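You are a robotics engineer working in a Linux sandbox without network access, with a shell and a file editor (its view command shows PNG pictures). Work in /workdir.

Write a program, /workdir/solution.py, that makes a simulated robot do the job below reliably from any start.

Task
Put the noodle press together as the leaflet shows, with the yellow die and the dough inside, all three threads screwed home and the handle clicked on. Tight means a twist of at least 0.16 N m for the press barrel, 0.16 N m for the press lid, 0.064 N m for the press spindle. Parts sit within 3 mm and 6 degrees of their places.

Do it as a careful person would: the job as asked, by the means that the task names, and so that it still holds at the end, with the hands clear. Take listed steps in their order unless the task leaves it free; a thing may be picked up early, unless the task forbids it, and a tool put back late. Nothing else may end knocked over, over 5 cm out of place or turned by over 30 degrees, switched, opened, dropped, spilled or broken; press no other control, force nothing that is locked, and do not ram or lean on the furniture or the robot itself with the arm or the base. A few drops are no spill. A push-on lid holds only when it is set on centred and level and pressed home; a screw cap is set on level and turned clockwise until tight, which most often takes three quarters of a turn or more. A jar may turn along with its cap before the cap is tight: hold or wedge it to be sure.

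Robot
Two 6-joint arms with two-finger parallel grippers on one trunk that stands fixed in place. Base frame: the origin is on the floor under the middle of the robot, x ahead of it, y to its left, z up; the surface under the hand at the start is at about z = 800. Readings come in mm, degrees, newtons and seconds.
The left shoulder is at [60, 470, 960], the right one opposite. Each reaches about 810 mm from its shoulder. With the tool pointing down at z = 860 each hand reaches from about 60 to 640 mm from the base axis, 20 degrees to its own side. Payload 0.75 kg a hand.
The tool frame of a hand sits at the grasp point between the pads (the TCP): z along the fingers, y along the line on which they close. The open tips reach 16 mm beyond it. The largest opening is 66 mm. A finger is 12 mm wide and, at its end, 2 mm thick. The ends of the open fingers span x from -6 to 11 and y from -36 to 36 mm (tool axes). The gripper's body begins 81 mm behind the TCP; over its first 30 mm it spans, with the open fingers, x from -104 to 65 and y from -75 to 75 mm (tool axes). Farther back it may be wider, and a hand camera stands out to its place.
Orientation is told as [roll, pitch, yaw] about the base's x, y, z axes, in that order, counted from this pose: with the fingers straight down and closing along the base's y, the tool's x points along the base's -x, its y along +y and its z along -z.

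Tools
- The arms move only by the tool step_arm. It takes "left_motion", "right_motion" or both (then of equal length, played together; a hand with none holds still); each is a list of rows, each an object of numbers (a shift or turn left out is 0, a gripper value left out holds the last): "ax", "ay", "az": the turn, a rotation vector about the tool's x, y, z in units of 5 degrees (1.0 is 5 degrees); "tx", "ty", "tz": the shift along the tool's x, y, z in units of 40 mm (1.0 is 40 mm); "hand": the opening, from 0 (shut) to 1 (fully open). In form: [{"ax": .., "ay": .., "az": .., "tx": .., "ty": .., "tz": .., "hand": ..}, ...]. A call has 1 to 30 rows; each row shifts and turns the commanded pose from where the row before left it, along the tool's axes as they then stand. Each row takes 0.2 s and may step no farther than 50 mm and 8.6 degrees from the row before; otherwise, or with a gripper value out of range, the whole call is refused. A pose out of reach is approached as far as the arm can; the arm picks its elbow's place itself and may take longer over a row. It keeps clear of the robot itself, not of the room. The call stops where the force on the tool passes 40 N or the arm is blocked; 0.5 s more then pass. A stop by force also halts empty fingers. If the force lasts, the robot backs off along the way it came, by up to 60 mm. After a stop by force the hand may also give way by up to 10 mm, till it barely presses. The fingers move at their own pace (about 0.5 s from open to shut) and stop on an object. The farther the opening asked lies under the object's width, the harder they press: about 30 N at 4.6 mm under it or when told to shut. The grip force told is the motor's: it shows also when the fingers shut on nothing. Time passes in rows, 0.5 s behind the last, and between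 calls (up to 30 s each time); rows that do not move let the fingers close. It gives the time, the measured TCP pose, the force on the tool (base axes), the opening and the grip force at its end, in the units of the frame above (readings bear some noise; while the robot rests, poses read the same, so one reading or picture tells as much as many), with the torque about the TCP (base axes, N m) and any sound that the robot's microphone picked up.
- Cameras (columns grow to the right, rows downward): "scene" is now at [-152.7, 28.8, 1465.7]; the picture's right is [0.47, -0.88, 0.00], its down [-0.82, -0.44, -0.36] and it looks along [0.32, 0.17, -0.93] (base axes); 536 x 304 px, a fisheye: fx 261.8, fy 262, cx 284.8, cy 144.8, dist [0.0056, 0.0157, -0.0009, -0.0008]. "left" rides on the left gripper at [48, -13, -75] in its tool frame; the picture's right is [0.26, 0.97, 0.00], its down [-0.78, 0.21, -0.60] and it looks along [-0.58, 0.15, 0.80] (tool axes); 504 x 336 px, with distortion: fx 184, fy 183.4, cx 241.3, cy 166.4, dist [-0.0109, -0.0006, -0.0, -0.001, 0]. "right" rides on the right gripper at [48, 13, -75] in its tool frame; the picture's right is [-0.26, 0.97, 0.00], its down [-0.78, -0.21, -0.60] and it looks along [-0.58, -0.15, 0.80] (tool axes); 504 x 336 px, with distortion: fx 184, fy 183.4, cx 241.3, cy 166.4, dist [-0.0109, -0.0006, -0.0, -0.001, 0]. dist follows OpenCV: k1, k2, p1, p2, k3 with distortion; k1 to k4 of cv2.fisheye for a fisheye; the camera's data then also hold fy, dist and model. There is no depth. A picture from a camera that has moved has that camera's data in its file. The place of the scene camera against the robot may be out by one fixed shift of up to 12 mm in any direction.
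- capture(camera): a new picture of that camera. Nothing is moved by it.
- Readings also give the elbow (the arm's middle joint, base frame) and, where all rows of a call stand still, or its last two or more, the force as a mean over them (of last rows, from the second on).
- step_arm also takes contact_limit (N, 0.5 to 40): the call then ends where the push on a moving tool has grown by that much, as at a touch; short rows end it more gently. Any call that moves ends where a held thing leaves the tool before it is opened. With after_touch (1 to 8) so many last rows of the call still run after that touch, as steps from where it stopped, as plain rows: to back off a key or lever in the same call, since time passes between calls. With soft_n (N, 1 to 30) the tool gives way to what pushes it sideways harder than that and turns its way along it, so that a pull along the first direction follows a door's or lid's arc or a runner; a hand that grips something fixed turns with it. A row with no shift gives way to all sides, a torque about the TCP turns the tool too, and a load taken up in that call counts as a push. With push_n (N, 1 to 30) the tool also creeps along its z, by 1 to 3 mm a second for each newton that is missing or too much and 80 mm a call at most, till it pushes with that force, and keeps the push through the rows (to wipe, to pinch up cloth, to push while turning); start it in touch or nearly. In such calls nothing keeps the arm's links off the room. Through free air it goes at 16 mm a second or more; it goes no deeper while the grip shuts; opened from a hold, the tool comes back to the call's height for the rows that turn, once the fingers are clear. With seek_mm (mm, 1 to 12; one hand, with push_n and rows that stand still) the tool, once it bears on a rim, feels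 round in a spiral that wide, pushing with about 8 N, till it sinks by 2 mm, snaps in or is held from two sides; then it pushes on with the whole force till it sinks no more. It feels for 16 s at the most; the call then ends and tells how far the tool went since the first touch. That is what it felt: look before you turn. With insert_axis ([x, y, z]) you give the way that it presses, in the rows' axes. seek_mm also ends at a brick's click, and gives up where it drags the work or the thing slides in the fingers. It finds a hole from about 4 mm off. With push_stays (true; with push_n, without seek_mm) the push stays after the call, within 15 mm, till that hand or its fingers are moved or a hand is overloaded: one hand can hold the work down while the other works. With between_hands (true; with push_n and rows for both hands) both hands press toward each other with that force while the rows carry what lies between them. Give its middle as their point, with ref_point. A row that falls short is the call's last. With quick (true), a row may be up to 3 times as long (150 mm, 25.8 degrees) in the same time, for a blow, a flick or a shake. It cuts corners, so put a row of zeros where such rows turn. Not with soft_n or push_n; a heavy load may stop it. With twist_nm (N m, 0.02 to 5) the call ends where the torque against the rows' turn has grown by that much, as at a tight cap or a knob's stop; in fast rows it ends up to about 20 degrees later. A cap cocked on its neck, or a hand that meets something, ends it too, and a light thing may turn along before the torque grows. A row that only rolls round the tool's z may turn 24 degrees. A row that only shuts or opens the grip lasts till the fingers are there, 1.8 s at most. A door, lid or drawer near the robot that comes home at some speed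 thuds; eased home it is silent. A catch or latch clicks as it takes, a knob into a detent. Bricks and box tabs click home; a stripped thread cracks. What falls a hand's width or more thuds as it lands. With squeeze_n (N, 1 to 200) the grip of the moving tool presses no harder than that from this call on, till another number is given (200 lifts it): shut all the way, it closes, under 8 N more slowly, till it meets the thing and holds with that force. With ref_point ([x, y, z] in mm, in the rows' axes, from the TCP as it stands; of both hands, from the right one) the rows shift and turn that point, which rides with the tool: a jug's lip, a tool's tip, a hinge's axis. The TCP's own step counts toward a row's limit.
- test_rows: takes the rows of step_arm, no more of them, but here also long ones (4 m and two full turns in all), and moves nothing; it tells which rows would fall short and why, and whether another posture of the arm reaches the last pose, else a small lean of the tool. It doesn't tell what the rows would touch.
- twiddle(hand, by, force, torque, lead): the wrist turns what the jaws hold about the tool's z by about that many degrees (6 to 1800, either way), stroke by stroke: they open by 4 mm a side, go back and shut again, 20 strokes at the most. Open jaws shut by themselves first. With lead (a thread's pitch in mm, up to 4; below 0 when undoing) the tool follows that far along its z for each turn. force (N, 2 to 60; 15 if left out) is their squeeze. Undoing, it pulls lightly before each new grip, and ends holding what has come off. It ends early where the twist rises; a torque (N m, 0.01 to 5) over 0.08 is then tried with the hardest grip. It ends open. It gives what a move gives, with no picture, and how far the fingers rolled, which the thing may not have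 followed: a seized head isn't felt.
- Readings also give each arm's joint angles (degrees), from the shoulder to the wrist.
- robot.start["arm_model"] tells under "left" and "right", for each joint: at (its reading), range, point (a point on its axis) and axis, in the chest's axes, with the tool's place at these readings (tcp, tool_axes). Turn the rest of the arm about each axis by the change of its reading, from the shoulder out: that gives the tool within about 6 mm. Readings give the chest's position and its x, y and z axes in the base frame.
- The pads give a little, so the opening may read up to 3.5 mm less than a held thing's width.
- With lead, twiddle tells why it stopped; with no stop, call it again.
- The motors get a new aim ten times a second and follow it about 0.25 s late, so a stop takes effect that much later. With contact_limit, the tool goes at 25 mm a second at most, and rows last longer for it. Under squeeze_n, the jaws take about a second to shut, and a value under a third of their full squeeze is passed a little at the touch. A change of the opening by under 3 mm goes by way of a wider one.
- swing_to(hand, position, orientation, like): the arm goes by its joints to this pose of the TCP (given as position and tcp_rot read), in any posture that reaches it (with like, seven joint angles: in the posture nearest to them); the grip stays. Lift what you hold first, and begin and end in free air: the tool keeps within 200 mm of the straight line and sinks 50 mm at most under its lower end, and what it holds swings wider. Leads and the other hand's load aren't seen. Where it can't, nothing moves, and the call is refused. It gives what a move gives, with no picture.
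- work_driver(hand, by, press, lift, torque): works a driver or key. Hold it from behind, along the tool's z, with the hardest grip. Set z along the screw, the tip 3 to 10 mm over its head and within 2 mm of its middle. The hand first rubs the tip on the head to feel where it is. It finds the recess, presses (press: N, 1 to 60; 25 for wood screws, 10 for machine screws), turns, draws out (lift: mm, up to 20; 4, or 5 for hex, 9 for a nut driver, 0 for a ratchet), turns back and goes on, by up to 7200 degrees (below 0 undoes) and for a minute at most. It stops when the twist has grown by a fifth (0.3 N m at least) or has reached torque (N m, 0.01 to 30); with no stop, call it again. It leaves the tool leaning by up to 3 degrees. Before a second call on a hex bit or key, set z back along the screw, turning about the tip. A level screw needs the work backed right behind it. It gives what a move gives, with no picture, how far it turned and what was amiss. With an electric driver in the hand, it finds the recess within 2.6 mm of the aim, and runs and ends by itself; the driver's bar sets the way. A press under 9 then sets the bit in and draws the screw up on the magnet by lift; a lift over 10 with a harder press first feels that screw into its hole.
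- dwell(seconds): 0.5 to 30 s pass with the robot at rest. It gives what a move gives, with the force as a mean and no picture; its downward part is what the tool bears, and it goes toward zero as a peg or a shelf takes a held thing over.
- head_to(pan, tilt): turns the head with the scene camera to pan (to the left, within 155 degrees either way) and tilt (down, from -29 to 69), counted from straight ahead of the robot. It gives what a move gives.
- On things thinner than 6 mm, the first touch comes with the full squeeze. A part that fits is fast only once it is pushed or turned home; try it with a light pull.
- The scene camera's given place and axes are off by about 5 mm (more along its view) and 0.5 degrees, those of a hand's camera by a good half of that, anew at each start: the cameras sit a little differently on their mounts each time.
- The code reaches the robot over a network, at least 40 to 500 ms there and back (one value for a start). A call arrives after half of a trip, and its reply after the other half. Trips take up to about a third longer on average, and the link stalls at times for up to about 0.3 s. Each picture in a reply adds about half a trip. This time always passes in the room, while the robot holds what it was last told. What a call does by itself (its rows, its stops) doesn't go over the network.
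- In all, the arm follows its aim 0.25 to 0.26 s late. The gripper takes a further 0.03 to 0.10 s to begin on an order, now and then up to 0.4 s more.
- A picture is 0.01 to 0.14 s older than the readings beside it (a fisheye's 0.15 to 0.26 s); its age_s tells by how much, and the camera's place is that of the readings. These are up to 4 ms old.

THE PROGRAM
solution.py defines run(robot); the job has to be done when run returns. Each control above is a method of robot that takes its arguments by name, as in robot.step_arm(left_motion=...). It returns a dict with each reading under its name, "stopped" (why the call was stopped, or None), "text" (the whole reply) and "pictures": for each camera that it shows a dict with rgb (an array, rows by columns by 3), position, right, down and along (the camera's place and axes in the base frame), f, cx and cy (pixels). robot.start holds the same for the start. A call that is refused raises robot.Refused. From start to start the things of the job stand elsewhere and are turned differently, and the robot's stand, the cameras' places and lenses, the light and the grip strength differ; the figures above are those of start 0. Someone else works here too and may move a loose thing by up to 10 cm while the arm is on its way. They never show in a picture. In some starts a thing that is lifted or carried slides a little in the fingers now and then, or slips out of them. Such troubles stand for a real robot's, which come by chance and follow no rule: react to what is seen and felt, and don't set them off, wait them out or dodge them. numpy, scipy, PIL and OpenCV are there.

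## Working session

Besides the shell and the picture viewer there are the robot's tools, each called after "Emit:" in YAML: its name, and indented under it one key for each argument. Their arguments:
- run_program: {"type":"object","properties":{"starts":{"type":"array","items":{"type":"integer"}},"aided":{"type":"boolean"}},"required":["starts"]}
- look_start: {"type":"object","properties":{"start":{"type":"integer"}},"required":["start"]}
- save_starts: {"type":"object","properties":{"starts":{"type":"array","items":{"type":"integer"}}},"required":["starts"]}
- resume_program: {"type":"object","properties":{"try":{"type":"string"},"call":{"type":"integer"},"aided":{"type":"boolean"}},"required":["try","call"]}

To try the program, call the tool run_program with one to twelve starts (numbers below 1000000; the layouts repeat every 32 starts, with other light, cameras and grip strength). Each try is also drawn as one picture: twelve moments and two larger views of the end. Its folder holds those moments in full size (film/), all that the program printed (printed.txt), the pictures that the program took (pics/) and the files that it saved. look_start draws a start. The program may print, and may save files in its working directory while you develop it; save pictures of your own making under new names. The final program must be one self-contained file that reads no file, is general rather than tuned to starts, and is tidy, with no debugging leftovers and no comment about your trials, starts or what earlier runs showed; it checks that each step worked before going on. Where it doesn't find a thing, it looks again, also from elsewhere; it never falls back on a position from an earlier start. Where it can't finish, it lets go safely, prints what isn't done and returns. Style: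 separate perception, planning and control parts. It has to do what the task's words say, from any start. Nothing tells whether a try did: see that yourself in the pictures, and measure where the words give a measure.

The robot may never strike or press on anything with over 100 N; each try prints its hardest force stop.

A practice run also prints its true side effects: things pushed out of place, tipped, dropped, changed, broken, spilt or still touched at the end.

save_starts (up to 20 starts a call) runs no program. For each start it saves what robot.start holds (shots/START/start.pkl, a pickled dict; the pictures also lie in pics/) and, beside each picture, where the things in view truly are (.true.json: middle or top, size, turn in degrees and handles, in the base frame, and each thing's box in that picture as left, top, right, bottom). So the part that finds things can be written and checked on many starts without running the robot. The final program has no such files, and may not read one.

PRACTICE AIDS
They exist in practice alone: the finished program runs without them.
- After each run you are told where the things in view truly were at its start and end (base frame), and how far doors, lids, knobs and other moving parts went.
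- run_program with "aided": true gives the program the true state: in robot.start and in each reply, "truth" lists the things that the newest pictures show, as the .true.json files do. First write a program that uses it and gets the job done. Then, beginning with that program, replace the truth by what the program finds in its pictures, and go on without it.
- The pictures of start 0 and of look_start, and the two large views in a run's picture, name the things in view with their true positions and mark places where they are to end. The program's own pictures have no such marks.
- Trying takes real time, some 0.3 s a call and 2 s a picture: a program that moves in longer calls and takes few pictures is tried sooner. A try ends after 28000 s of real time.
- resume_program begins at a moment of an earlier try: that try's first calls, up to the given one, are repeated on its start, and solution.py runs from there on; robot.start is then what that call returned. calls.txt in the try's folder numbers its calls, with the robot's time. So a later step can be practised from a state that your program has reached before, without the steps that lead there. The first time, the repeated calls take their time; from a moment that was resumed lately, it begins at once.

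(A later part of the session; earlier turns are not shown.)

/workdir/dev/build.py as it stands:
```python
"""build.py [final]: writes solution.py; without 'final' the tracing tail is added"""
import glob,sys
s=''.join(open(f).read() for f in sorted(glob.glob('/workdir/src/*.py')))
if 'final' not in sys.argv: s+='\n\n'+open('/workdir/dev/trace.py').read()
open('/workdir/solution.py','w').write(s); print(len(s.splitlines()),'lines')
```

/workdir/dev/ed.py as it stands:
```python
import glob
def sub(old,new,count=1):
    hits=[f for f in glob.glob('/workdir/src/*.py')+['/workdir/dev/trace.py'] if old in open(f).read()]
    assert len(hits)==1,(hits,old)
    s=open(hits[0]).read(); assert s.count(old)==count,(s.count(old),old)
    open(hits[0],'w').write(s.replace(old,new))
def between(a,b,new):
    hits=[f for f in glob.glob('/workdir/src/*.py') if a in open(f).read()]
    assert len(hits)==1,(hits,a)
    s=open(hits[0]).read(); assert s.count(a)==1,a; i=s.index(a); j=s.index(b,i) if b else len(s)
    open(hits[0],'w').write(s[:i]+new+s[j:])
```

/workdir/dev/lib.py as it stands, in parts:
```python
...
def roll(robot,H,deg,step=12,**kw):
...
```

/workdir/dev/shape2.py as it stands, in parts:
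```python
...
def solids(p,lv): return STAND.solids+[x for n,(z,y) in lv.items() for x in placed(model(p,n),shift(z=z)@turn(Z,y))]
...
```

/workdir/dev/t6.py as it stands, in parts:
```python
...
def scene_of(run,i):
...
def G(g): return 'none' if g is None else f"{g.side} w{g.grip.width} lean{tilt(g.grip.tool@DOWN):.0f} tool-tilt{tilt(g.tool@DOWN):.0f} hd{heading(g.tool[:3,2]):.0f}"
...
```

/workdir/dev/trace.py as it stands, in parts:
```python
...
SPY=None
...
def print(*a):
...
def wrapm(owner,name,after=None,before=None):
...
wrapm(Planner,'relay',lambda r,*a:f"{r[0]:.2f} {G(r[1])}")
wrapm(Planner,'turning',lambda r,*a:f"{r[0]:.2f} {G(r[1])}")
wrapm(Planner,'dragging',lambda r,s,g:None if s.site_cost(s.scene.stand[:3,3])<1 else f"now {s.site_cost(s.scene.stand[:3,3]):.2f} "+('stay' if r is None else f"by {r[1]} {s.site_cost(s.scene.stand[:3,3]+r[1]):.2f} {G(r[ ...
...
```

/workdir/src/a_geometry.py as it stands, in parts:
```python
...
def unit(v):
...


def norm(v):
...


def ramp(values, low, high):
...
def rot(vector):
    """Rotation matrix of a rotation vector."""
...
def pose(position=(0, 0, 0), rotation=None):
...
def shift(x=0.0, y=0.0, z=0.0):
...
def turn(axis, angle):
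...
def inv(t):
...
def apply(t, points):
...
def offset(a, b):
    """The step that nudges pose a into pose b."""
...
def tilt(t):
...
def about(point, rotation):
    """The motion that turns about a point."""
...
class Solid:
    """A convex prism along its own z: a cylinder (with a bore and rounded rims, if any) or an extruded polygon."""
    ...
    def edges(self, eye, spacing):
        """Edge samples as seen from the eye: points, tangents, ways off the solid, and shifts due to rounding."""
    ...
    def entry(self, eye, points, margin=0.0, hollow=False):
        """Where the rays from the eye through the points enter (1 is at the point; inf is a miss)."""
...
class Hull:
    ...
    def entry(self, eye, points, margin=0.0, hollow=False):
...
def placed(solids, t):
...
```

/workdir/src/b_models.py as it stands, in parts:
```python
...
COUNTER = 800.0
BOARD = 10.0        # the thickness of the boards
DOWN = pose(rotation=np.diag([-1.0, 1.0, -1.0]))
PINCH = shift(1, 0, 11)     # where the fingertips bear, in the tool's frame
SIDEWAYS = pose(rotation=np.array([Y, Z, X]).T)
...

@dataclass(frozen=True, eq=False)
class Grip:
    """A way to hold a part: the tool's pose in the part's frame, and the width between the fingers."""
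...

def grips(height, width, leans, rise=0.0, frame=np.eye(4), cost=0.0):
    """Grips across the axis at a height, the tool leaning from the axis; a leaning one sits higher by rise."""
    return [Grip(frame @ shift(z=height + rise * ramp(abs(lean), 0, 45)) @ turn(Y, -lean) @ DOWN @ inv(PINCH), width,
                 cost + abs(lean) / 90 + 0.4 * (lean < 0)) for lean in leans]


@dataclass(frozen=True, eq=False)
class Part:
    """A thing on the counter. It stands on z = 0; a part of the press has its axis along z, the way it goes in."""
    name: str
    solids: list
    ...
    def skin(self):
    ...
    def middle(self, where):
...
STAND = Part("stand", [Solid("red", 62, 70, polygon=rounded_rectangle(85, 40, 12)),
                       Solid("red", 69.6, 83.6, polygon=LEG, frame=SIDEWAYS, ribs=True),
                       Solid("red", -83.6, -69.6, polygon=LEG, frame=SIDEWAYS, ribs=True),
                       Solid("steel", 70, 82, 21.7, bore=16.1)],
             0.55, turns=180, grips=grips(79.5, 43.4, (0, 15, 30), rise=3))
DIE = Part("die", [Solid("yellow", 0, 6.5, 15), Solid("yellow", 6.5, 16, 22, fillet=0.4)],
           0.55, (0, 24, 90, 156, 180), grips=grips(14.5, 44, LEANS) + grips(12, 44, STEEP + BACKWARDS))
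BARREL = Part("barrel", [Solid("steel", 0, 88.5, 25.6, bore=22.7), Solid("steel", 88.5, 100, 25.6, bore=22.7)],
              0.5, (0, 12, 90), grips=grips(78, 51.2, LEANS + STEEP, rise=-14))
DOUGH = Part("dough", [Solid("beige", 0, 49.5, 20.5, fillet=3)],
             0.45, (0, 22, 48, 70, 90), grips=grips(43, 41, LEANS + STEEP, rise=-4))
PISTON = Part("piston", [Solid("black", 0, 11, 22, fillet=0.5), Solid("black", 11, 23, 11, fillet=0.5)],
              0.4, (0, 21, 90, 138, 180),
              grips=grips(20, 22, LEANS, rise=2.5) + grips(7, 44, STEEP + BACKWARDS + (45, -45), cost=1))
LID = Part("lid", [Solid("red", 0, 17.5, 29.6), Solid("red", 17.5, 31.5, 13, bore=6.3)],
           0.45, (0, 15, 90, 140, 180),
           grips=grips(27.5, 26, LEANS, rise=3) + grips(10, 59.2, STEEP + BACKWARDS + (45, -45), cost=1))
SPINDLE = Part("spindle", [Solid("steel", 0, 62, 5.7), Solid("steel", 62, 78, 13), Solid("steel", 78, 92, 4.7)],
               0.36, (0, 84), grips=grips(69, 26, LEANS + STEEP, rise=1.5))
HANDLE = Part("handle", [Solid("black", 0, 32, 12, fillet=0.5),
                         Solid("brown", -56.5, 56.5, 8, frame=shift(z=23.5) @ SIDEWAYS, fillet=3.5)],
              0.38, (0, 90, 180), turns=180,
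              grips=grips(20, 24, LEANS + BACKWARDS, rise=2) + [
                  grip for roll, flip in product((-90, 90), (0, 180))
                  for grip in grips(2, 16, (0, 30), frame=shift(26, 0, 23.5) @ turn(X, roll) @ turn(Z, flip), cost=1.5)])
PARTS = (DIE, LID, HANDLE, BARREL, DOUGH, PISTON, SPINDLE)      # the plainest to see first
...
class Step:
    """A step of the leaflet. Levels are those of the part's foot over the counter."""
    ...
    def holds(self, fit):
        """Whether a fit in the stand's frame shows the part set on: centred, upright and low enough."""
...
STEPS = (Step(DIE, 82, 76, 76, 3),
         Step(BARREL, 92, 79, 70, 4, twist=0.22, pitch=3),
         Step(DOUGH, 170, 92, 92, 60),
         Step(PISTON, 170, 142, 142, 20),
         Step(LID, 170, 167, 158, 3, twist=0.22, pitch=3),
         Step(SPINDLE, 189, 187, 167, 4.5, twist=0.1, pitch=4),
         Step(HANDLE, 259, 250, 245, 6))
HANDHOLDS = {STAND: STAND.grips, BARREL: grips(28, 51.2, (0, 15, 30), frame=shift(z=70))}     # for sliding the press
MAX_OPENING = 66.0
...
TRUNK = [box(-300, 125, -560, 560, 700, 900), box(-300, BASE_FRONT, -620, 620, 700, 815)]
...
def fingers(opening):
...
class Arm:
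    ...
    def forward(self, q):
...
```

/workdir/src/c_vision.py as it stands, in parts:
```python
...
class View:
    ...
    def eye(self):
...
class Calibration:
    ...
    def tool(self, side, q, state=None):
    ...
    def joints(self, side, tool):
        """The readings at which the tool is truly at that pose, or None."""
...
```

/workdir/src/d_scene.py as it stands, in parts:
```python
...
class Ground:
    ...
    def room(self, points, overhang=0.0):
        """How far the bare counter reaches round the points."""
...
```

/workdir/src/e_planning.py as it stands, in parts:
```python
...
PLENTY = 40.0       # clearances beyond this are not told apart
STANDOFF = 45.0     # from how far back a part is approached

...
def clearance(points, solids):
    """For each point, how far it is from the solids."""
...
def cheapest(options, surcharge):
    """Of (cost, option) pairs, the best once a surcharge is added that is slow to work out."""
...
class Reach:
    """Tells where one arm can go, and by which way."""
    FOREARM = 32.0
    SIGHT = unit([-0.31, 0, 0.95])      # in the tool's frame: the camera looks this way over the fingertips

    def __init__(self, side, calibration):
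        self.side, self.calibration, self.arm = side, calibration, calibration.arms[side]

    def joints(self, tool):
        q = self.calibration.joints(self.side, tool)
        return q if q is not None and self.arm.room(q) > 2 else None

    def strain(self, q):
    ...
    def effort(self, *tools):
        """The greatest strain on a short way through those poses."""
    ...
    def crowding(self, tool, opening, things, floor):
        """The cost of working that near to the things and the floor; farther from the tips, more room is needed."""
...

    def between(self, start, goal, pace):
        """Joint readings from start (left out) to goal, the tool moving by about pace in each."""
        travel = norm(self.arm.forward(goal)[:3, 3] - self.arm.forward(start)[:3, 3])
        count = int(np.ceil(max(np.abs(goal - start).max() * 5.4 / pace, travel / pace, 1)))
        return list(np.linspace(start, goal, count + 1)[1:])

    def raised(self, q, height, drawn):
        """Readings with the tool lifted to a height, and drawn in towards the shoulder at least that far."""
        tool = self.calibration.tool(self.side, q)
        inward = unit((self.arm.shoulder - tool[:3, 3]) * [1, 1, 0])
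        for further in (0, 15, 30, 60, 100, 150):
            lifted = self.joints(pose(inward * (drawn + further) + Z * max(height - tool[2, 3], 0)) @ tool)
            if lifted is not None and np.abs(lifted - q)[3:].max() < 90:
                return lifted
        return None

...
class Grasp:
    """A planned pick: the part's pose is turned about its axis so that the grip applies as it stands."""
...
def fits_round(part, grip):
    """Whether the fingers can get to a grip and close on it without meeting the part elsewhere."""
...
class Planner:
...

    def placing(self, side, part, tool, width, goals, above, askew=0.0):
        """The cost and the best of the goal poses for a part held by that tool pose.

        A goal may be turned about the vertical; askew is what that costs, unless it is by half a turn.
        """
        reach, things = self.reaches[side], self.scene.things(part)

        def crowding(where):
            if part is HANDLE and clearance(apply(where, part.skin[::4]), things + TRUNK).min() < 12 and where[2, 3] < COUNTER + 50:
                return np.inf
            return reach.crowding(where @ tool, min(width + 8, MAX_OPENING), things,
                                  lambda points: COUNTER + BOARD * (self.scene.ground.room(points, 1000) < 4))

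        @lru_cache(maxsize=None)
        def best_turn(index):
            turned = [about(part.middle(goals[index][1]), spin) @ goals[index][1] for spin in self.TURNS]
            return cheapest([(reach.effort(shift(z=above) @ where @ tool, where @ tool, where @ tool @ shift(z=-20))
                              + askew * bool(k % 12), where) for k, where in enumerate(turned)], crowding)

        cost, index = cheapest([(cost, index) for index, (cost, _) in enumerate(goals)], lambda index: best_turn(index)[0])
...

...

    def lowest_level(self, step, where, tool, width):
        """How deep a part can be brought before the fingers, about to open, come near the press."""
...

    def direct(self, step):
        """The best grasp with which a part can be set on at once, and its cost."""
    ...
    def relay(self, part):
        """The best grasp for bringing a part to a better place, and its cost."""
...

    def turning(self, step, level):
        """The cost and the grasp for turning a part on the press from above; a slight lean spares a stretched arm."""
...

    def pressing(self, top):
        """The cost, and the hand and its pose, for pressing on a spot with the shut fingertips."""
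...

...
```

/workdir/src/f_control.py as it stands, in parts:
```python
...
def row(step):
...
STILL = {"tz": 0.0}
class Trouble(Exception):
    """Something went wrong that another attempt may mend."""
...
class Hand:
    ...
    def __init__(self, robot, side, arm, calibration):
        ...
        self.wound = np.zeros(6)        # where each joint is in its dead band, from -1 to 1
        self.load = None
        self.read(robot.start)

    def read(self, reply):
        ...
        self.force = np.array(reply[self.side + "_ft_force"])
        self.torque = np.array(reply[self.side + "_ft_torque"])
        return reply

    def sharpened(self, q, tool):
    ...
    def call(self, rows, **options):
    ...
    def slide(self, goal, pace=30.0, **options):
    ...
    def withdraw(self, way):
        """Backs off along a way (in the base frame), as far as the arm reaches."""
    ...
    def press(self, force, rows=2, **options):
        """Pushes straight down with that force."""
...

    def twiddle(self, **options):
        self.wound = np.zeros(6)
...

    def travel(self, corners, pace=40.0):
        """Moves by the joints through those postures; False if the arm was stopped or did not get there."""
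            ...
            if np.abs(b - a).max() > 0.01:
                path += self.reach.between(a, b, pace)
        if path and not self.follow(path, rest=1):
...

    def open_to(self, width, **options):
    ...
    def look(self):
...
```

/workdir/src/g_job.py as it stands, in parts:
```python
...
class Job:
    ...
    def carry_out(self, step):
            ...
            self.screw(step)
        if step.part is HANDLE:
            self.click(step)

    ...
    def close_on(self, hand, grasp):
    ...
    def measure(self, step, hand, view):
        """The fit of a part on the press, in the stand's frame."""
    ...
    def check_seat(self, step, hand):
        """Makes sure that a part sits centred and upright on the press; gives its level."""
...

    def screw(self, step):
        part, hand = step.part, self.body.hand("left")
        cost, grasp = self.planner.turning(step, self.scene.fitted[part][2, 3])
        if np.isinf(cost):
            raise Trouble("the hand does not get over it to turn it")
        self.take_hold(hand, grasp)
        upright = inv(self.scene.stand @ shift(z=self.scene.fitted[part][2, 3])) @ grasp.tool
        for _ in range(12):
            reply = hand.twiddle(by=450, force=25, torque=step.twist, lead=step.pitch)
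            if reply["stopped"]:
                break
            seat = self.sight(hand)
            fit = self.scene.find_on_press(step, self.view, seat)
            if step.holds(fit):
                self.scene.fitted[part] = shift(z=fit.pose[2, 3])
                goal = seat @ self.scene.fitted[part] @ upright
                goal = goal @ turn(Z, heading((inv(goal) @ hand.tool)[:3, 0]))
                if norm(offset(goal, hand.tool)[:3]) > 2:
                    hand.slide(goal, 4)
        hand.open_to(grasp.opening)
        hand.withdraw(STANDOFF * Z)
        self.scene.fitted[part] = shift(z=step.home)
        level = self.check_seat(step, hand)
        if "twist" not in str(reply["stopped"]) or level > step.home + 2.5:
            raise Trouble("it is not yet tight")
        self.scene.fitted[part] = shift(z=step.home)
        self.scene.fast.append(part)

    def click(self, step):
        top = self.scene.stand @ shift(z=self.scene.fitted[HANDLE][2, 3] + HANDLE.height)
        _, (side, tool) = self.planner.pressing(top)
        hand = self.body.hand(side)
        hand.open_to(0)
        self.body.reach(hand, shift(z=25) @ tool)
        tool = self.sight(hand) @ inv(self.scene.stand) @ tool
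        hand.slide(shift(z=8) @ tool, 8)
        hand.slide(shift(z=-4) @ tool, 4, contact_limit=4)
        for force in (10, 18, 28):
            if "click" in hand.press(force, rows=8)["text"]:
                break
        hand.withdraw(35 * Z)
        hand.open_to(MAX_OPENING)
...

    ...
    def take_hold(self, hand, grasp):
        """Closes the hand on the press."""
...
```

View /workdir/dev/m.png

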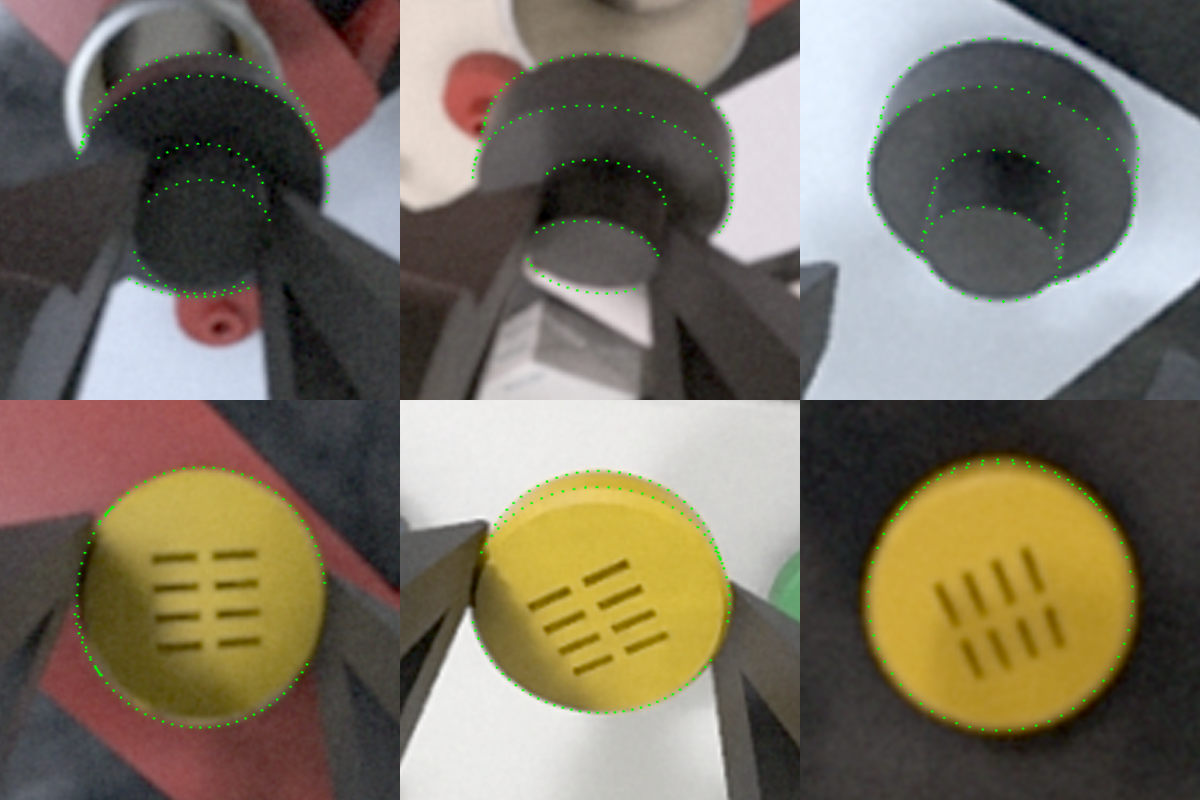

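```bash
cd /workdir/dev && export OMP_NUM_THREADS=1 && cp -r ../src ../src_024 && python3 - <<'E'
from ed import *
# models
sub('[Solid("yellow", 0, 6.5, 15), Solid("yellow", 6.5, 16, 22, fillet=0.4)]','[Solid("yellow", 0, 6.8, 15.2), Solid("yellow", 6.8, 15.5, 22, fillet=0.2)]')
sub('[Solid("steel", 0, 88.5, 25.6, bore=22.7), Solid("steel", 88.5, 100, 25.6, bore=22.7)]','[Solid("steel", 0, 89, 25.5, bore=22.6), Solid("steel", 89, 100.3, 25.5, bore=22.6)]')
sub('[Solid("beige", 0, 49.5, 20.5, fillet=3)]','[Solid("beige", 0, 49.3, 20.4, fillet=2.7)]')
sub('[Solid("black", 0, 11, 22, fillet=0.5), Solid("black", 11, 23, 11, fillet=0.5)]','[Solid("black", 0, 10.7, 22.3, fillet=0.2), Solid("black", 10.7, 23, 11.3, fillet=0.5)]')
sub('[Solid("red", 0, 17.5, 29.6), Solid("red", 17.5, 31.5, 13, bore=6.3)]','[Solid("red", 0, 17.3, 29.1), Solid("red", 17.3, 31.6, 12.6, bore=6.7)]')
sub('[Solid("steel", 0, 62, 5.7), Solid("steel", 62, 78, 13), Solid("steel", 78, 92, 4.7)]','[Solid("steel", 0, 63, 5.8), Solid("steel", 63, 78.5, 12.5), Solid("steel", 78.5, 92, 4.9)]')
sub('''[Solid("black", 0, 32, 12, fillet=0.5),
                         Solid("brown", -56.5, 56.5, 8, frame=shift(z=23.5) @ SIDEWAYS, fillet=3.5)]''','''[Solid("black", 0, 31.6, 11.8, fillet=0.5),
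                         Solid("brown", -56.5, 56.5, 7.8, frame=shift(z=24) @ SIDEWAYS, fillet=3.5)]''')
sub('frame=shift(26, 0, 23.5)','frame=shift(26, 0, 24)')
between('def grips(height','@dataclass(frozen=True, eq=False)\nclass Part','''def grips(height, width, leans, rise=0.0, frame=np.eye(4), cost=0.0):
    """Grips across the axis at a height, the tool leaning from the axis.

    A leaning grip sits higher by rise, and its tips reach past the axis so that the part cannot squirt out.
    """
    return [Grip(frame @ shift(np.sign(lean) * width / 9 * ramp(abs(lean), 0, 45), 0, height + rise * ramp(abs(lean), 0, 45))
                 @ turn(Y, -lean) @ DOWN @ inv(PINCH), width, cost + abs(lean) / 90 + 0.4 * (lean < 0)) for lean in leans]


''')
sub('Step(SPINDLE, 189, 187, 167, 4.5, twist=0.1, pitch=4)','Step(SPINDLE, 189, 187, 167, 4.5, twist=0.1, pitch=5)')
sub('Step(HANDLE, 259, 250, 245, 6)','Step(HANDLE, 259, 248, 245, 5)')
# travel
between('    def between(self, start, goal, pace):','    def raised(self','''    def between(self, start, goal, pace, eased=False):
        """Joint readings from start (left out) to goal, no joint moving the tool by much more than pace in each.

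        An eased way begins and ends gently: the shoulder is slower off the mark than the elbow, which makes the hand dip.
        """
        travel = norm(self.arm.forward(goal)[:3, 3] - self.arm.forward(start)[:3, 3])
        count = int(np.ceil(max((np.abs(goal - start) * self.LEVERS).max() / pace, travel / pace, 1))) + 2 * eased
        speeds = np.minimum(np.arange(1, count + 1) / 4, np.arange(count, 0, -1) / 2).clip(0, 1) if eased else np.ones(count)
        return list(start + np.outer(np.cumsum(speeds) / speeds.sum(), goal - start))

''')
sub('''    FOREARM = 32.0
''','''    FOREARM = 32.0
    LEVERS = np.array([7, 9, 7, 5.4, 5.4, 5.4])     # mm at the tool for each degree of a joint
''')
sub('path += self.reach.between(a, b, pace)','path += self.reach.between(a, b, pace, eased=True)')
# view of the press
sub('''    def between(self, start''','''    def sight(self, tool, points, screens):
        """The share of the points that the hand's camera has in its picture, not hidden by the screens."""
        camera = tool @ self.calibration.mounts[self.side]
        own = apply(inv(camera), points)
        seen = (np.abs(own[:, :2]) < own[:, 2:] * self.FIELD).all(1)
        return np.mean(seen & (np.min([solid.entry(camera[:3, 3], points) for solid in screens], 0) > 1))

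    def between(self, start''')
sub('''    SIGHT = unit(''','''    FIELD = np.array([1.25, 0.87])      # half the picture's width and height, over the focal length
    SIGHT = unit(''')
between('    def placing(self','    def lowest_level','''    def placing(self, side, part, tool, width, goals, above, drawback=lambda where: 0.0):
        """The cost and the best of the goal poses, turned about the vertical, for a part held by that tool pose."""
        reach, things = self.reaches[side], self.scene.things(part)

        def surcharge(where):
            if part is HANDLE and clearance(apply(where, part.skin[::4]), things + TRUNK).min() < 12 and where[2, 3] < COUNTER + 50:
                return np.inf
            return drawback(where) + reach.crowding(where @ tool, min(width + 8, MAX_OPENING), things,
                                                    lambda points: COUNTER + BOARD * (self.scene.ground.room(points, 1000) < 4))

        @lru_cache(maxsize=None)
        def best_turn(index):
            turned = [about(part.middle(goals[index][1]), spin) @ goals[index][1] for spin in self.TURNS]
            return cheapest([(reach.effort(shift(z=above) @ where @ tool, where @ tool, where @ tool @ shift(z=-20)), where)
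                             for where in turned], surcharge)

        cost, index = cheapest([(cost, index) for index, (cost, _) in enumerate(goals)], lambda index: best_turn(index)[0])
        return cost, None if index is None else best_turn(index)[1]

    def setting_on(self, side, step, tool, width):
        """The cost and the pose for setting a held part on: the camera has to see the stand, and the handle lies along it."""
        stand = self.scene.stand
        level = step.rim - 4 if step.part is PISTON else max(step.rest, step.rim - 22)

        def drawback(where):
            above = shift(z=step.hover - level) @ where
            screens = placed(step.part.solids, above) + placed(fingers(width), above @ tool)
            sight = self.reaches[side].sight(above @ tool, apply(stand, PLATE_RIM), screens)
            across = step.part is HANDLE and abs(where[:3, 0] @ stand[:3, 1]) > 0.1
            return (np.inf if sight < 0.12 else 3 * ramp(sight, 0.5, 0.12)) + 3 * across

        return self.placing(side, step.part, tool, width, [(0, stand @ shift(z=level))], step.hover - level, drawback)

''')
sub('''DIE = Part("die"''','''PLATE_RIM = STAND.solids[0].edges(np.zeros(3), 25)[0]
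DIE = Part("die"''')
# screwing
between('    def turning(self','    def pressing(self','''    def turning(self, step):
        """The grasp for turning a part on the press from above, with the wrist wound back, or None.

        A slight lean spares a stretched arm.
        """
        plain, reach = step.part.grips[0], self.reaches["left"]
        grip = Grip(pose(plain.tool[2, 3] * Z, plain.tool), plain.width, 0)
        seat = self.scene.stand @ shift(z=self.scene.fitted[step.part][2, 3])
        pinch = apply(seat @ grip.tool, PINCH[2, 3] * Z)
        sideways = np.cross(unit((pinch - reach.arm.shoulder) * [1, 1, 0]), Z)
        options = []
        for lean, spin in product((0, 2, 4, 6), self.TURNS):
            grasp = Grasp("left", about(pinch, rot(sideways * lean)) @ seat @ spin, grip)
            q = reach.joints(grasp.tool)
            if q is not None and abs(reach.arm.mirror * q[5] + STROKE / 2) < 9:
                options.append((0.25 * lean, grasp))
        return cheapest(options, lambda grasp: reach.effort(grasp.tool, shift(z=8) @ grasp.tool))[1]

''')
sub('''STANDOFF = 45.0 ''','''STROKE = 252.0      # how far the wrist turns in one go
STANDOFF = 45.0 ''')
between('    def twiddle(self','    def travel(self','''    def roll(self, angle, pace=23.0, pitch=0.0, **options):
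        """Turns the wrist, clockwise as seen from behind, and follows a thread of that pitch; gives how far it turned."""
        before, count = self.q[5], max(1, int(np.ceil(abs(angle) / pace - 1e-6)))
        if self.call([row(np.array([0, 0, pitch / 360, 0, 0, 1]) * angle / count)] * count, **options)["stopped"]:
            self.wound = np.zeros(6)
        return self.arm.mirror * (self.q[5] - before)

''')
sub('''        self.torque = np.array(reply[self.side + "_ft_torque"])
''','''        self.torque = np.array(reply[self.side + "_ft_torque"])
        self.snapped |= "snap" in str(reply.get("heard"))
''')
sub('''        self.load = None
        self.read(robot.start)''','''        self.load = None
        self.snapped = False            # whether a catch was heard to take
        self.read(robot.start)''')
between('    def screw(self, step):','    def click(self','''    def screw(self, step):
        """Turns a part stroke by stroke till it is home and stands a slow twist."""
        part, hand = step.part, self.body.hand("left")
        grasp = self.planner.turning(step)
        if grasp is None:
            raise Trouble("the hand does not get over it to turn it")
        self.take_hold(hand, grasp)
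        for _ in range(10):
            turned = hand.roll(STROKE, 8.4, step.pitch, twist_nm=step.twist)
            bound = hand.reply["stopped"]
            self.regrip(step, hand, grasp, turned)
            if bound:
                break
        PROBE(self, step, hand)
        hand.open_to(grasp.opening)
        hand.withdraw(STANDOFF * Z)
        self.scene.fitted[part] = shift(z=step.home)
        level = self.check_seat(step, hand)
        if not bound or level > step.home + 2.5:
            raise Trouble("it is not yet tight")
        self.scene.fitted[part] = shift(z=step.home)
        self.scene.fast.append(part)

    def regrip(self, step, hand, grasp, turned):
        """Lets go of a part on its thread, winds the wrist back, sees how low the part has got and grips it anew."""
        hand.open_to(grasp.opening)
        hand.roll(-turned)
        fit = self.measure(step, hand, hand.look())
        if step.holds(fit):
            self.scene.fitted[step.part] = shift(z=np.clip(fit.pose[2, 3], step.home, step.rest))
            goal = (self.planner.turning(step) or grasp).tool
            for _ in range(3):
                if norm(offset(goal, hand.tool)[:3] / [1, 1, 2]) > 1:
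                    hand.slide(goal, 4)
        self.close_on(hand, grasp)

''')
sub('''        if step.part is HANDLE:
            self.click(step)''','''        if step.part is HANDLE and not any(hand.snapped for hand in self.body.hands.values()):
            self.click(step)''')
sub('''            if "click" in hand.press(force, rows=8)["text"]:
                break''','''            hand.press(force, rows=8)
            if hand.snapped:
                break''')
sub('''wrapm(Planner,'turning',lambda r,*a:f"{r[0]:.2f} {G(r[1])}")''','''wrapm(Planner,'turning',lambda r,*a:None if r and tilt(r.where)<1 else G(r))
def PROBE(j,step,hand):
    if not SPY.truth: return
    for k in range(24):
        hand.call([{'az':.5},STILL,STILL]); r=hand.reply; j.robot.capture(camera='left')
        SPY.p('probe',step.part.name,k,f"q6 {hand.q[5]:.1f} Tz {hand.torque@hand.arm.forward(hand.q)[:3,2]:.3f}",[SPY.truth[n]['yaw'] for n in ('stand','barrel','lid','spindle')],r.get('heard') or '')
        if abs(hand.torque[2])>{'barrel':.6,'lid':.5,'spindle':.4}[step.part.name]: break''')
E
cat > t7.py <<'E'
from t6 import *
for p in PARTS: print(p.name,[ (round(tilt(g.tool@DOWN))*int(np.sign(g.tool[0,2]+1e-6)),int(fits_round(p,g))) for g in p.grips])
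sc,pl,S=scene_of('024_start14',76)
for st in STEPS:
    print(st.part.name,[(round(tilt(g.tool@DOWN))*int(np.sign(g.tool[0,2]+1e-6)),round(float(pl.reaches['left'].sight((a:=sc.stand@shift(z=st.hover)@turn(Z,40))@g.tool,apply(sc.stand,PLATE_RIM),placed(st.part.solids,a)+placed(fingers(g.width),a@g.tool))),2)) for g in st.part.grips[:13]])
t=time.process_time(); c,g=pl.direct(STEPS[5]); print(c,G(g),time.process_time()-t)
t=time.process_time(); c,g=pl.relay(SPINDLE); print(c,G(g),time.process_time()-t)
sc.fitted[SPINDLE]=shift(z=187); t=time.process_time(); g=pl.turning(STEPS[5]); print(G(g),pl.reaches['left'].joints(g.tool),time.process_time()-t)
g=BARREL.grips[4]; print(g.tool@PINCH)
E
python3 t7.py
```

```text
die [(0, 1), (15, 1), (30, 1), (40, 1), (50, 1), (60, 1), (-15, 1), (-30, 1), (-45, 1), (75, 1), (90, 1), (-60, 1), (-90, 1), (125, 1), (140, 1), (-135, 1)]
lid [(0, 1), (15, 1), (30, 1), (40, 1), (50, 1), (60, 1), (-15, 1), (-30, 1), (-45, 1), (75, 1), (90, 1), (-60, 1), (-90, 1), (125, 1), (140, 1), (-135, 1), (45, 1), (-45, 1)]
handle [(0, 1), (15, 1), (30, 1), (40, 1), (50, 1), (60, 1), (-15, 1), (-30, 1), (-45, 1), (125, 1), (140, 1), (-135, 1), (90, 1), (90, 1), (90, 1), (-90, 1), (90, 1), (90, 1), (90, 1), (-90, 1)]
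barrel [(0, 1), (15, 1), (30, 1), (40, 1), (50, 1), (60, 1), (-15, 1), (-30, 1), (-45, 1), (75, 1), (90, 1), (-60, 1), (-90, 1)]
dough [(0, 1), (15, 1), (30, 1), (40, 1), (50, 1), (60, 1), (-15, 1), (-30, 1), (-45, 1), (75, 1), (90, 1), (-60, 1), (-90, 1)]
piston [(0, 1), (15, 1), (30, 1), (40, 1), (50, 1), (60, 1), (-15, 1), (-30, 1), (-45, 1), (75, 1), (90, 1), (-60, 1), (-90, 1), (125, 1), (140, 1), (-135, 1), (45, 1), (-45, 1)]
spindle [(0, 1), (15, 1), (30, 1), (40, 1), (50, 1), (60, 1), (-15, 1), (-30, 1), (-45, 1), (75, 1), (90, 1), (-60, 1), (-90, 1)]
die [(0, 0.63), (15, 0.53), (30, 0.5), (40, 0.5), (50, 0.61), (60, 0.58), (-15, 0.66), (-30, 0.63), (-45, 0.63), (75, 0.47), (90, 0.45), (-60, 0.47), (-90, 0.16)]
barrel [(0, 0.53), (15, 0.53), (30, 0.34), (40, 0.18), (50, 0.08), (60, 0.0), (-15, 0.47), (-30, 0.21), (-45, 0.21), (75, 0.0), (90, 0.0), (-60, 0.47), (-90, 0.37)]
dough [(0, 0.66), (15, 0.47), (30, 0.32), (40, 0.11), (50, 0.0), (60, 0.0), (-15, 0.58), (-30, 0.47), (-45, 0.32), (75, 0.0), (90, 0.0), (-60, 0.55), (-90, 0.58)]
piston [(0, 0.68), (15, 0.5), (30, 0.39), (40, 0.21), (50, 0.0), (60, 0.0), (-15, 0.63), (-30, 0.45), (-45, 0.21), (75, 0.0), (90, 0.0), (-60, 0.47), (-90, 0.63)]
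lid [(0, 0.58), (15, 0.37), (30, 0.32), (40, 0.21), (50, 0.03), (60, 0.0), (-15, 0.58), (-30, 0.34), (-45, 0.16), (75, 0.0), (90, 0.0), (-60, 0.47), (-90, 0.63)]
spindle [(0, 0.87), (15, 0.63), (30, 0.21), (40, 0.0), (50, 0.0), (60, 0.0), (-15, 0.68), (-30, 0.47), (-45, 0.32), (75, 0.0), (90, 0.0), (-60, 0.58), (-90, 0.53)]
handle [(0, 0.63), (15, 0.37), (30, 0.18), (40, 0.0), (50, 0.0), (60, 0.0), (-15, 0.45), (-30, 0.26), (-45, 0.18), (125, 0.0), (140, 0.0), (-135, 0.0), (90, 0.18)]
2.570976671746169 right w26 lean60 tool-tilt60 hd110 1.031270854
7.558534431754556 left w26 lean60 tool-tilt60 hd-40 2.7905784220000003
left w26 lean0 tool-tilt0 hd0 [ 47.86  32.74  40.58  -3.63 105.35 128.72] 0.10074775400000036
[[-0.64  0.    0.77  5.69]
 [ 0.    1.    0.    0.  ]
 [-0.77  0.   -0.64 64.  ]
 [ 0.    0.    0.    1.  ]]
```

```bash
cd /workdir && python3 dev/build.py
```

```text
2333 lines
```

Emit:
run_program:
  starts: [14,12,0,9]
  aided: true

```text
start 14: the program ran to its end; ended at 279 s after 136 calls; force stops 0; side effects: noodle barrel is still touched; picture: runs/025_start14/film.png
truly, at the start (base frame, mm): noodle press stand middle [486.0, 59.0, 841.0], turned -96.0 degrees; yellow noodle die middle [364.0, 283.0, 810.0], turned 178.0 degrees; dough log middle [518.0, 487.0, 825.0], turned -19.0 degrees; press piston middle [624.0, 157.0, 812.0], turned -129.0 degrees; press barrel middle [515.0, -351.0, 850.0], turned 129.0 degrees; press lid middle [396.0, -133.0, 824.0], turned 111.0 degrees; press spindle middle [496.0, -129.0, 856.0], turned 47.0 degrees; press handle middle [389.0, -336.0, 816.0], turned 71.0 degrees; blue noodle die middle [430.0, 240.0, 818.0], turned -90.0 degrees; white draining board middle [497.0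, -170.0, 820.0], turned -91.0 degrees; white draining board middle [475.0, 315.0, 805.0], turned -90.0 degrees; green noodle die middle [430.0, 390.0, 818.0], turned -90.0 degrees
truly, at the end (base frame, mm): noodle press stand middle [418.0, 115.0, 841.0], turned -94.0 degrees; yellow noodle die middle [417.0, 115.0, 884.0], turned 148.0 degrees; dough log middle [518.0, 487.0, 825.0], turned -19.0 degrees; press piston middle [624.0, 157.0, 812.0], turned -129.0 degrees; press barrel middle [420.0, 96.0, 998.0], turned 91.0 degrees; press lid middle [396.0, -133.0, 824.0], turned 111.0 degrees; press spindle middle [496.0, -129.0, 856.0], turned 47.0 degrees; press handle middle [389.0, -336.0, 816.0], turned 71.0 degrees; blue noodle die middle [430.0, 240.0, 818.0], turned -90.0 degrees; white draining board middle [475.0, 315.0, 805.0], turned -90.0 degrees; large folded baking paper sheet middle [682.0, 25.0, 800.0], its own corners [[603.0, -155.0, 800.0], [603.0, -155.0, 800.0], [602.0, 205.0, 800.0], [602.0, 205.0, 800.0]], 52% lying open; white draining board middle [497.0, -170.0, 820.0], turned -91.0 degrees; green noodle die middle [430.0, 390.0, 818.0], turned -90.0 degrees; dish cloth middle [249.0, 775.0, 811.0], its own corners [[196.0, 809.0, 801.0], [181.0, 741.0, 803.0], [276.0, 664.0, 803.0], [355.0, 872.0, 801.0]], 51% lying open
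truly, parts that move: kettle switch turns from 0 (shut) to 14 (open) degrees: 0 at the start, 0 to 0 on the way, 0 at the end; kettle lid turns from 0 (shut) to 82 (open) degrees: -0 at the start, -0 to -0 on the way, -0 at the end; kitchen scale tare button slides from 0 (shut) to 2 (open) mm: -0 at the start, -0 to -0 on the way, -0 at the end; left wide cupboard door turns from 0 (shut) to 108 (open) degrees: 0 at the start, 0 to 0 on the way, 0 at the end; top drawer slides from 0 (shut) to 595 (open) mm: 0 at the start, 0 to 0 on the way, 0 at the end; carton flap turns from 0 (shut) to 170 (open) degrees: 0 at the start, 0 to 0 on the way, 0 at the end; second drawer slides from 0 (shut) to 595 (open) mm: 0 at the start, 0 to 0 on the way, 0 at the end
[228] barrel: the press is not where it was
[239] barrel: the press is not where it was
[245] barrel: the press is not where it was
[252] barrel: the press is not where it was
[258] barrel: the press is not where it was
[265] barrel: the press is not where it was
[269] clearing the hands: there is no room to put it down
[271] clearing the hands: there is no room to put it down
[272] clearing the hands: there is no room to put it down
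[274] clearing the hands: there is no room to put it down
[276] clearing the hands: there is no room to put it down
[277] clearing the hands: there is no room to put it down
[278] Not done: barrel, dough, piston, lid, spindle, handle

start 12: the program ran to its end; ended at 1586 s after 897 calls; force stops 0; side effects: none; picture: runs/025_start12/film.png
truly, at the start (base frame, mm): noodle press stand middle [463.0, 94.0, 841.0], turned 92.0 degrees; yellow noodle die middle [340.0, 63.0, 808.0], turned 94.0 degrees; dough log middle [494.0, 294.0, 835.0], turned -70.0 degrees; press piston middle [451.0, 452.0, 819.0], turned -83.0 degrees; press barrel middle [499.0, -358.0, 850.0], turned 160.0 degrees; press lid middle [389.0, -153.0, 825.0], turned 1.0 degrees; press spindle middle [487.0, -154.0, 856.0], turned -170.0 degrees; press handle middle [500.0, -40.0, 816.0], turned 173.0 degrees; blue noodle die middle [373.0, 243.0, 818.0], turned -85.0 degrees; white draining board middle [425.0, -175.0, 820.0], turned -90.0 degrees; white draining board middle [411.0, 322.0, 805.0], turned -85.0 degrees; green noodle die middle [360.0, 393.0, 818.0], turned -85.0 degrees; large folded baking paper sheet middle [632.0, 25.0, 800.0], its own corners [[553.0, -155.0, 800.0], [553.0, -155.0, 800.0], [552.0, 205.0, 800.0], [552.0, 205.0, 800.0]], 52% lying open
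truly, at the end (base frame, mm): noodle press stand middle [363.0, 107.0, 841.0], turned 77.0 degrees; press barrel middle [363.0, 107.0, 920.0], turned 109.0 degrees; press lid middle [363.0, 107.0, 974.0], turned 99.0 degrees; press spindle middle [487.0, -154.0, 856.0], turned -170.0 degrees; press handle middle [500.0, -40.0, 816.0], turned 173.0 degrees; green noodle die middle [361.0, 394.0, 818.0], turned -85.0 degrees; white draining board middle [412.0, 323.0, 805.0], turned -85.0 degrees; blue noodle die middle [374.0, 245.0, 818.0], turned -85.0 degrees; noodle press leaflet middle [632.0, 486.0, 933.0], turned -90.0 degrees
truly, parts that move: kettle switch turns from 0 (shut) to 14 (open) degrees: 0 at the start, 0 to 0 on the way, 0 at the end; kettle lid turns from 0 (shut) to 82 (open) degrees: -0 at the start, -0 to -0 on the way, -0 at the end; right wide cupboard door turns from 0 (shut) to 108 (open) degrees: 0 at the start, 0 to 0 on the way, 0 at the end; kitchen scale tare button slides from 0 (shut) to 2 (open) mm: -0 at the start, -0 to -0 on the way, -0 at the end; top drawer slides from 0 (shut) to 595 (open) mm: 0 at the start, 0 to 0 on the way, 0 at the end; carton flap turns from 0 (shut) to 170 (open) degrees: 0 at the start, 0 to 0 on the way, 0 at the end; second drawer slides from 0 (shut) to 595 (open) mm: 0 at the start, 0 to 0 on the way, 0 at the end; left wide cupboard door turns from 0 (shut) to 108 (open) degrees: 0 at the start, 0 to 0 on the way, 0 at the end
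[135] die: it is no longer where it was
[396] dough: it slipped out of the fingers
[710] lid: it does not sit right on the press
[735] lid: it slipped out of the fingers
[964] lid: it does not get into the hand as it should
[1250] lid: it does not get into the hand as it should
[1284] lid: the lid is not to be seen
[1578] lid: it does not get into the hand as it should
[1586] Not done: lid, spindle, handle

start 0: the program ran to its end; ended at 244 s after 115 calls; force stops 0; side effects: none; picture: runs/025_start0/film.png
truly, at the start (base frame, mm): noodle press stand middle [346.0, 167.0, 841.0], turned -85.0 degrees; yellow noodle die middle [230.0, 424.0, 818.0], turned -53.0 degrees; dough log middle [345.0, 279.0, 821.0], turned 4.0 degrees; press piston middle [508.0, 213.0, 812.0], turned 88.0 degrees; press barrel middle [520.0, -5.0, 826.0], turned 91.0 degrees; press lid middle [230.0, 20.0, 824.0], turned -58.0 degrees; press spindle middle [232.0, 177.0, 846.0], turned -171.0 degrees; press handle middle [256.0, -151.0, 826.0], turned 32.0 degrees; noodle press leaflet middle [533.0, 526.0, 933.0], turned -92.0 degrees; blue noodle die middle [269.0, 348.0, 818.0], turned -88.0 degrees; white draining board middle [311.0, 424.0, 805.0], turned -88.0 degrees; green noodle die middle [263.0, 497.0, 818.0], turned -88.0 degrees; carton flap middle [702.0, -490.0, 824.0], turned to 0.0 degrees (shut 0.0, open 170.0); full tissue pack middle [661.0, -296.0, 836.0]; kettle lid middle [751.0, 385.0, 1015.0], turned to -0.0 degrees (shut 0.0, open 82.0); kettle switch middle [653.0, 333.0, 838.0], turned to 0.0 degrees (shut 0.0, open 14.0)
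truly, at the end (base frame, mm): noodle press stand middle [346.0, 167.0, 841.0], turned -85.0 degrees; yellow noodle die middle [346.0, 167.0, 884.0], turned -76.0 degrees; dough log middle [345.0, 279.0, 821.0], turned 4.0 degrees; press piston middle [508.0, 213.0, 812.0], turned 88.0 degrees; press barrel middle [520.0, -5.0, 826.0], turned 91.0 degrees; press lid middle [230.0, 20.0, 824.0], turned -58.0 degrees; press spindle middle [232.0, 177.0, 846.0], turned -171.0 degrees; press handle middle [256.0, -151.0, 826.0], turned 32.0 degrees; green noodle die middle [263.0, 497.0, 818.0], turned -88.0 degrees; white draining board middle [311.0, 424.0, 805.0], turned -88.0 degrees; blue noodle die middle [269.0, 348.0, 818.0], turned -88.0 degrees; noodle press leaflet middle [533.0, 526.0, 933.0], turned -92.0 degrees
truly, parts that move: carton flap turns from 0 (shut) to 170 (open) degrees: 0 at the start, 0 to 0 on the way, 0 at the end; kettle lid turns from 0 (shut) to 82 (open) degrees: -0 at the start, -0 to -0 on the way, -0 at the end; kettle switch turns from 0 (shut) to 14 (open) degrees: 0 at the start, 0 to 0 on the way, 0 at the end; kitchen scale tare button slides from 0 (shut) to 2 (open) mm: -0 at the start, -0 to -0 on the way, -0 at the end
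[168] barrel: there is no way to grasp it
[183] barrel: there is no way to grasp it
[196] barrel: there is no way to grasp it
[208] barrel: there is no way to grasp it
[220] barrel: there is no way to grasp it
[232] barrel: there is no way to grasp it
[244] Not done: barrel, dough, piston, lid, spindle, handle

start 9: the program ran to its end; ended at 796 s after 474 calls; force stops 0; side effects: none; picture: runs/025_start9/film.png
truly, at the start (base frame, mm): noodle press stand middle [335.0, 120.0, 841.0], turned -90.0 degrees; yellow noodle die middle [216.0, 126.0, 808.0], turned 136.0 degrees; dough log middle [210.0, 257.0, 825.0], turned -31.0 degrees; press piston middle [374.0, 436.0, 822.0], turned -164.0 degrees; press barrel middle [380.0, -312.0, 825.0], turned -172.0 degrees; press lid middle [405.0, -160.0, 825.0], turned 171.0 degrees; press spindle middle [448.0, 47.0, 846.0], turned -133.0 degrees; press handle middle [252.0, -273.0, 812.0], turned -21.0 degrees; white draining board middle [329.0, -137.0, 820.0], turned -88.0 degrees; blue noodle die middle [284.0, 280.0, 818.0], turned -86.0 degrees; white draining board middle [324.0, 358.0, 805.0], turned -86.0 degrees; large folded baking paper sheet middle [532.0, 75.0, 800.0], its own corners [[453.0, -105.0, 800.0], [453.0, -105.0, 800.0], [452.0, 255.0, 800.0], [452.0, 255.0, 800.0]], 52% lying open; green noodle die middle [274.0, 429.0, 818.0], turned -86.0 degrees
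truly, at the end (base frame, mm): noodle press stand middle [335.0, 121.0, 841.0], turned -94.0 degrees; press barrel middle [335.0, 121.0, 920.0], turned 96.0 degrees; press lid middle [335.0, 121.0, 974.0], turned 122.0 degrees; press spindle middle [335.0, 121.0, 1013.0], turned -124.0 degrees; press handle middle [335.0, 121.0, 1061.0], turned 167.0 degrees; green noodle die middle [274.0, 429.0, 818.0], turned -86.0 degrees; white draining board middle [324.0, 358.0, 805.0], turned -86.0 degrees; noodle press leaflet middle [540.0, 485.0, 933.0], turned -90.0 degrees; blue noodle die middle [284.0, 280.0, 818.0], turned -86.0 degrees
truly, parts that move: kitchen scale tare button slides from 0 (shut) to 2 (open) mm: -0 at the start, -0 to -0 on the way, -0 at the end; kettle switch turns from 0 (shut) to 14 (open) degrees: 0 at the start, 0 to 0 on the way, 0 at the end; kettle lid turns from 0 (shut) to 82 (open) degrees: -0 at the start, -0 to -0 on the way, -0 at the end; right wide cupboard door turns from 0 (shut) to 108 (open) degrees: 0 at the start, 0 to 0 on the way, 0 at the end; carton flap turns from 0 (shut) to 170 (open) degrees: 0 at the start, 0 to 0 on the way, 0 at the end
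[366] piston: the fingers did not close on it as they should
[796] The press is put together.
```

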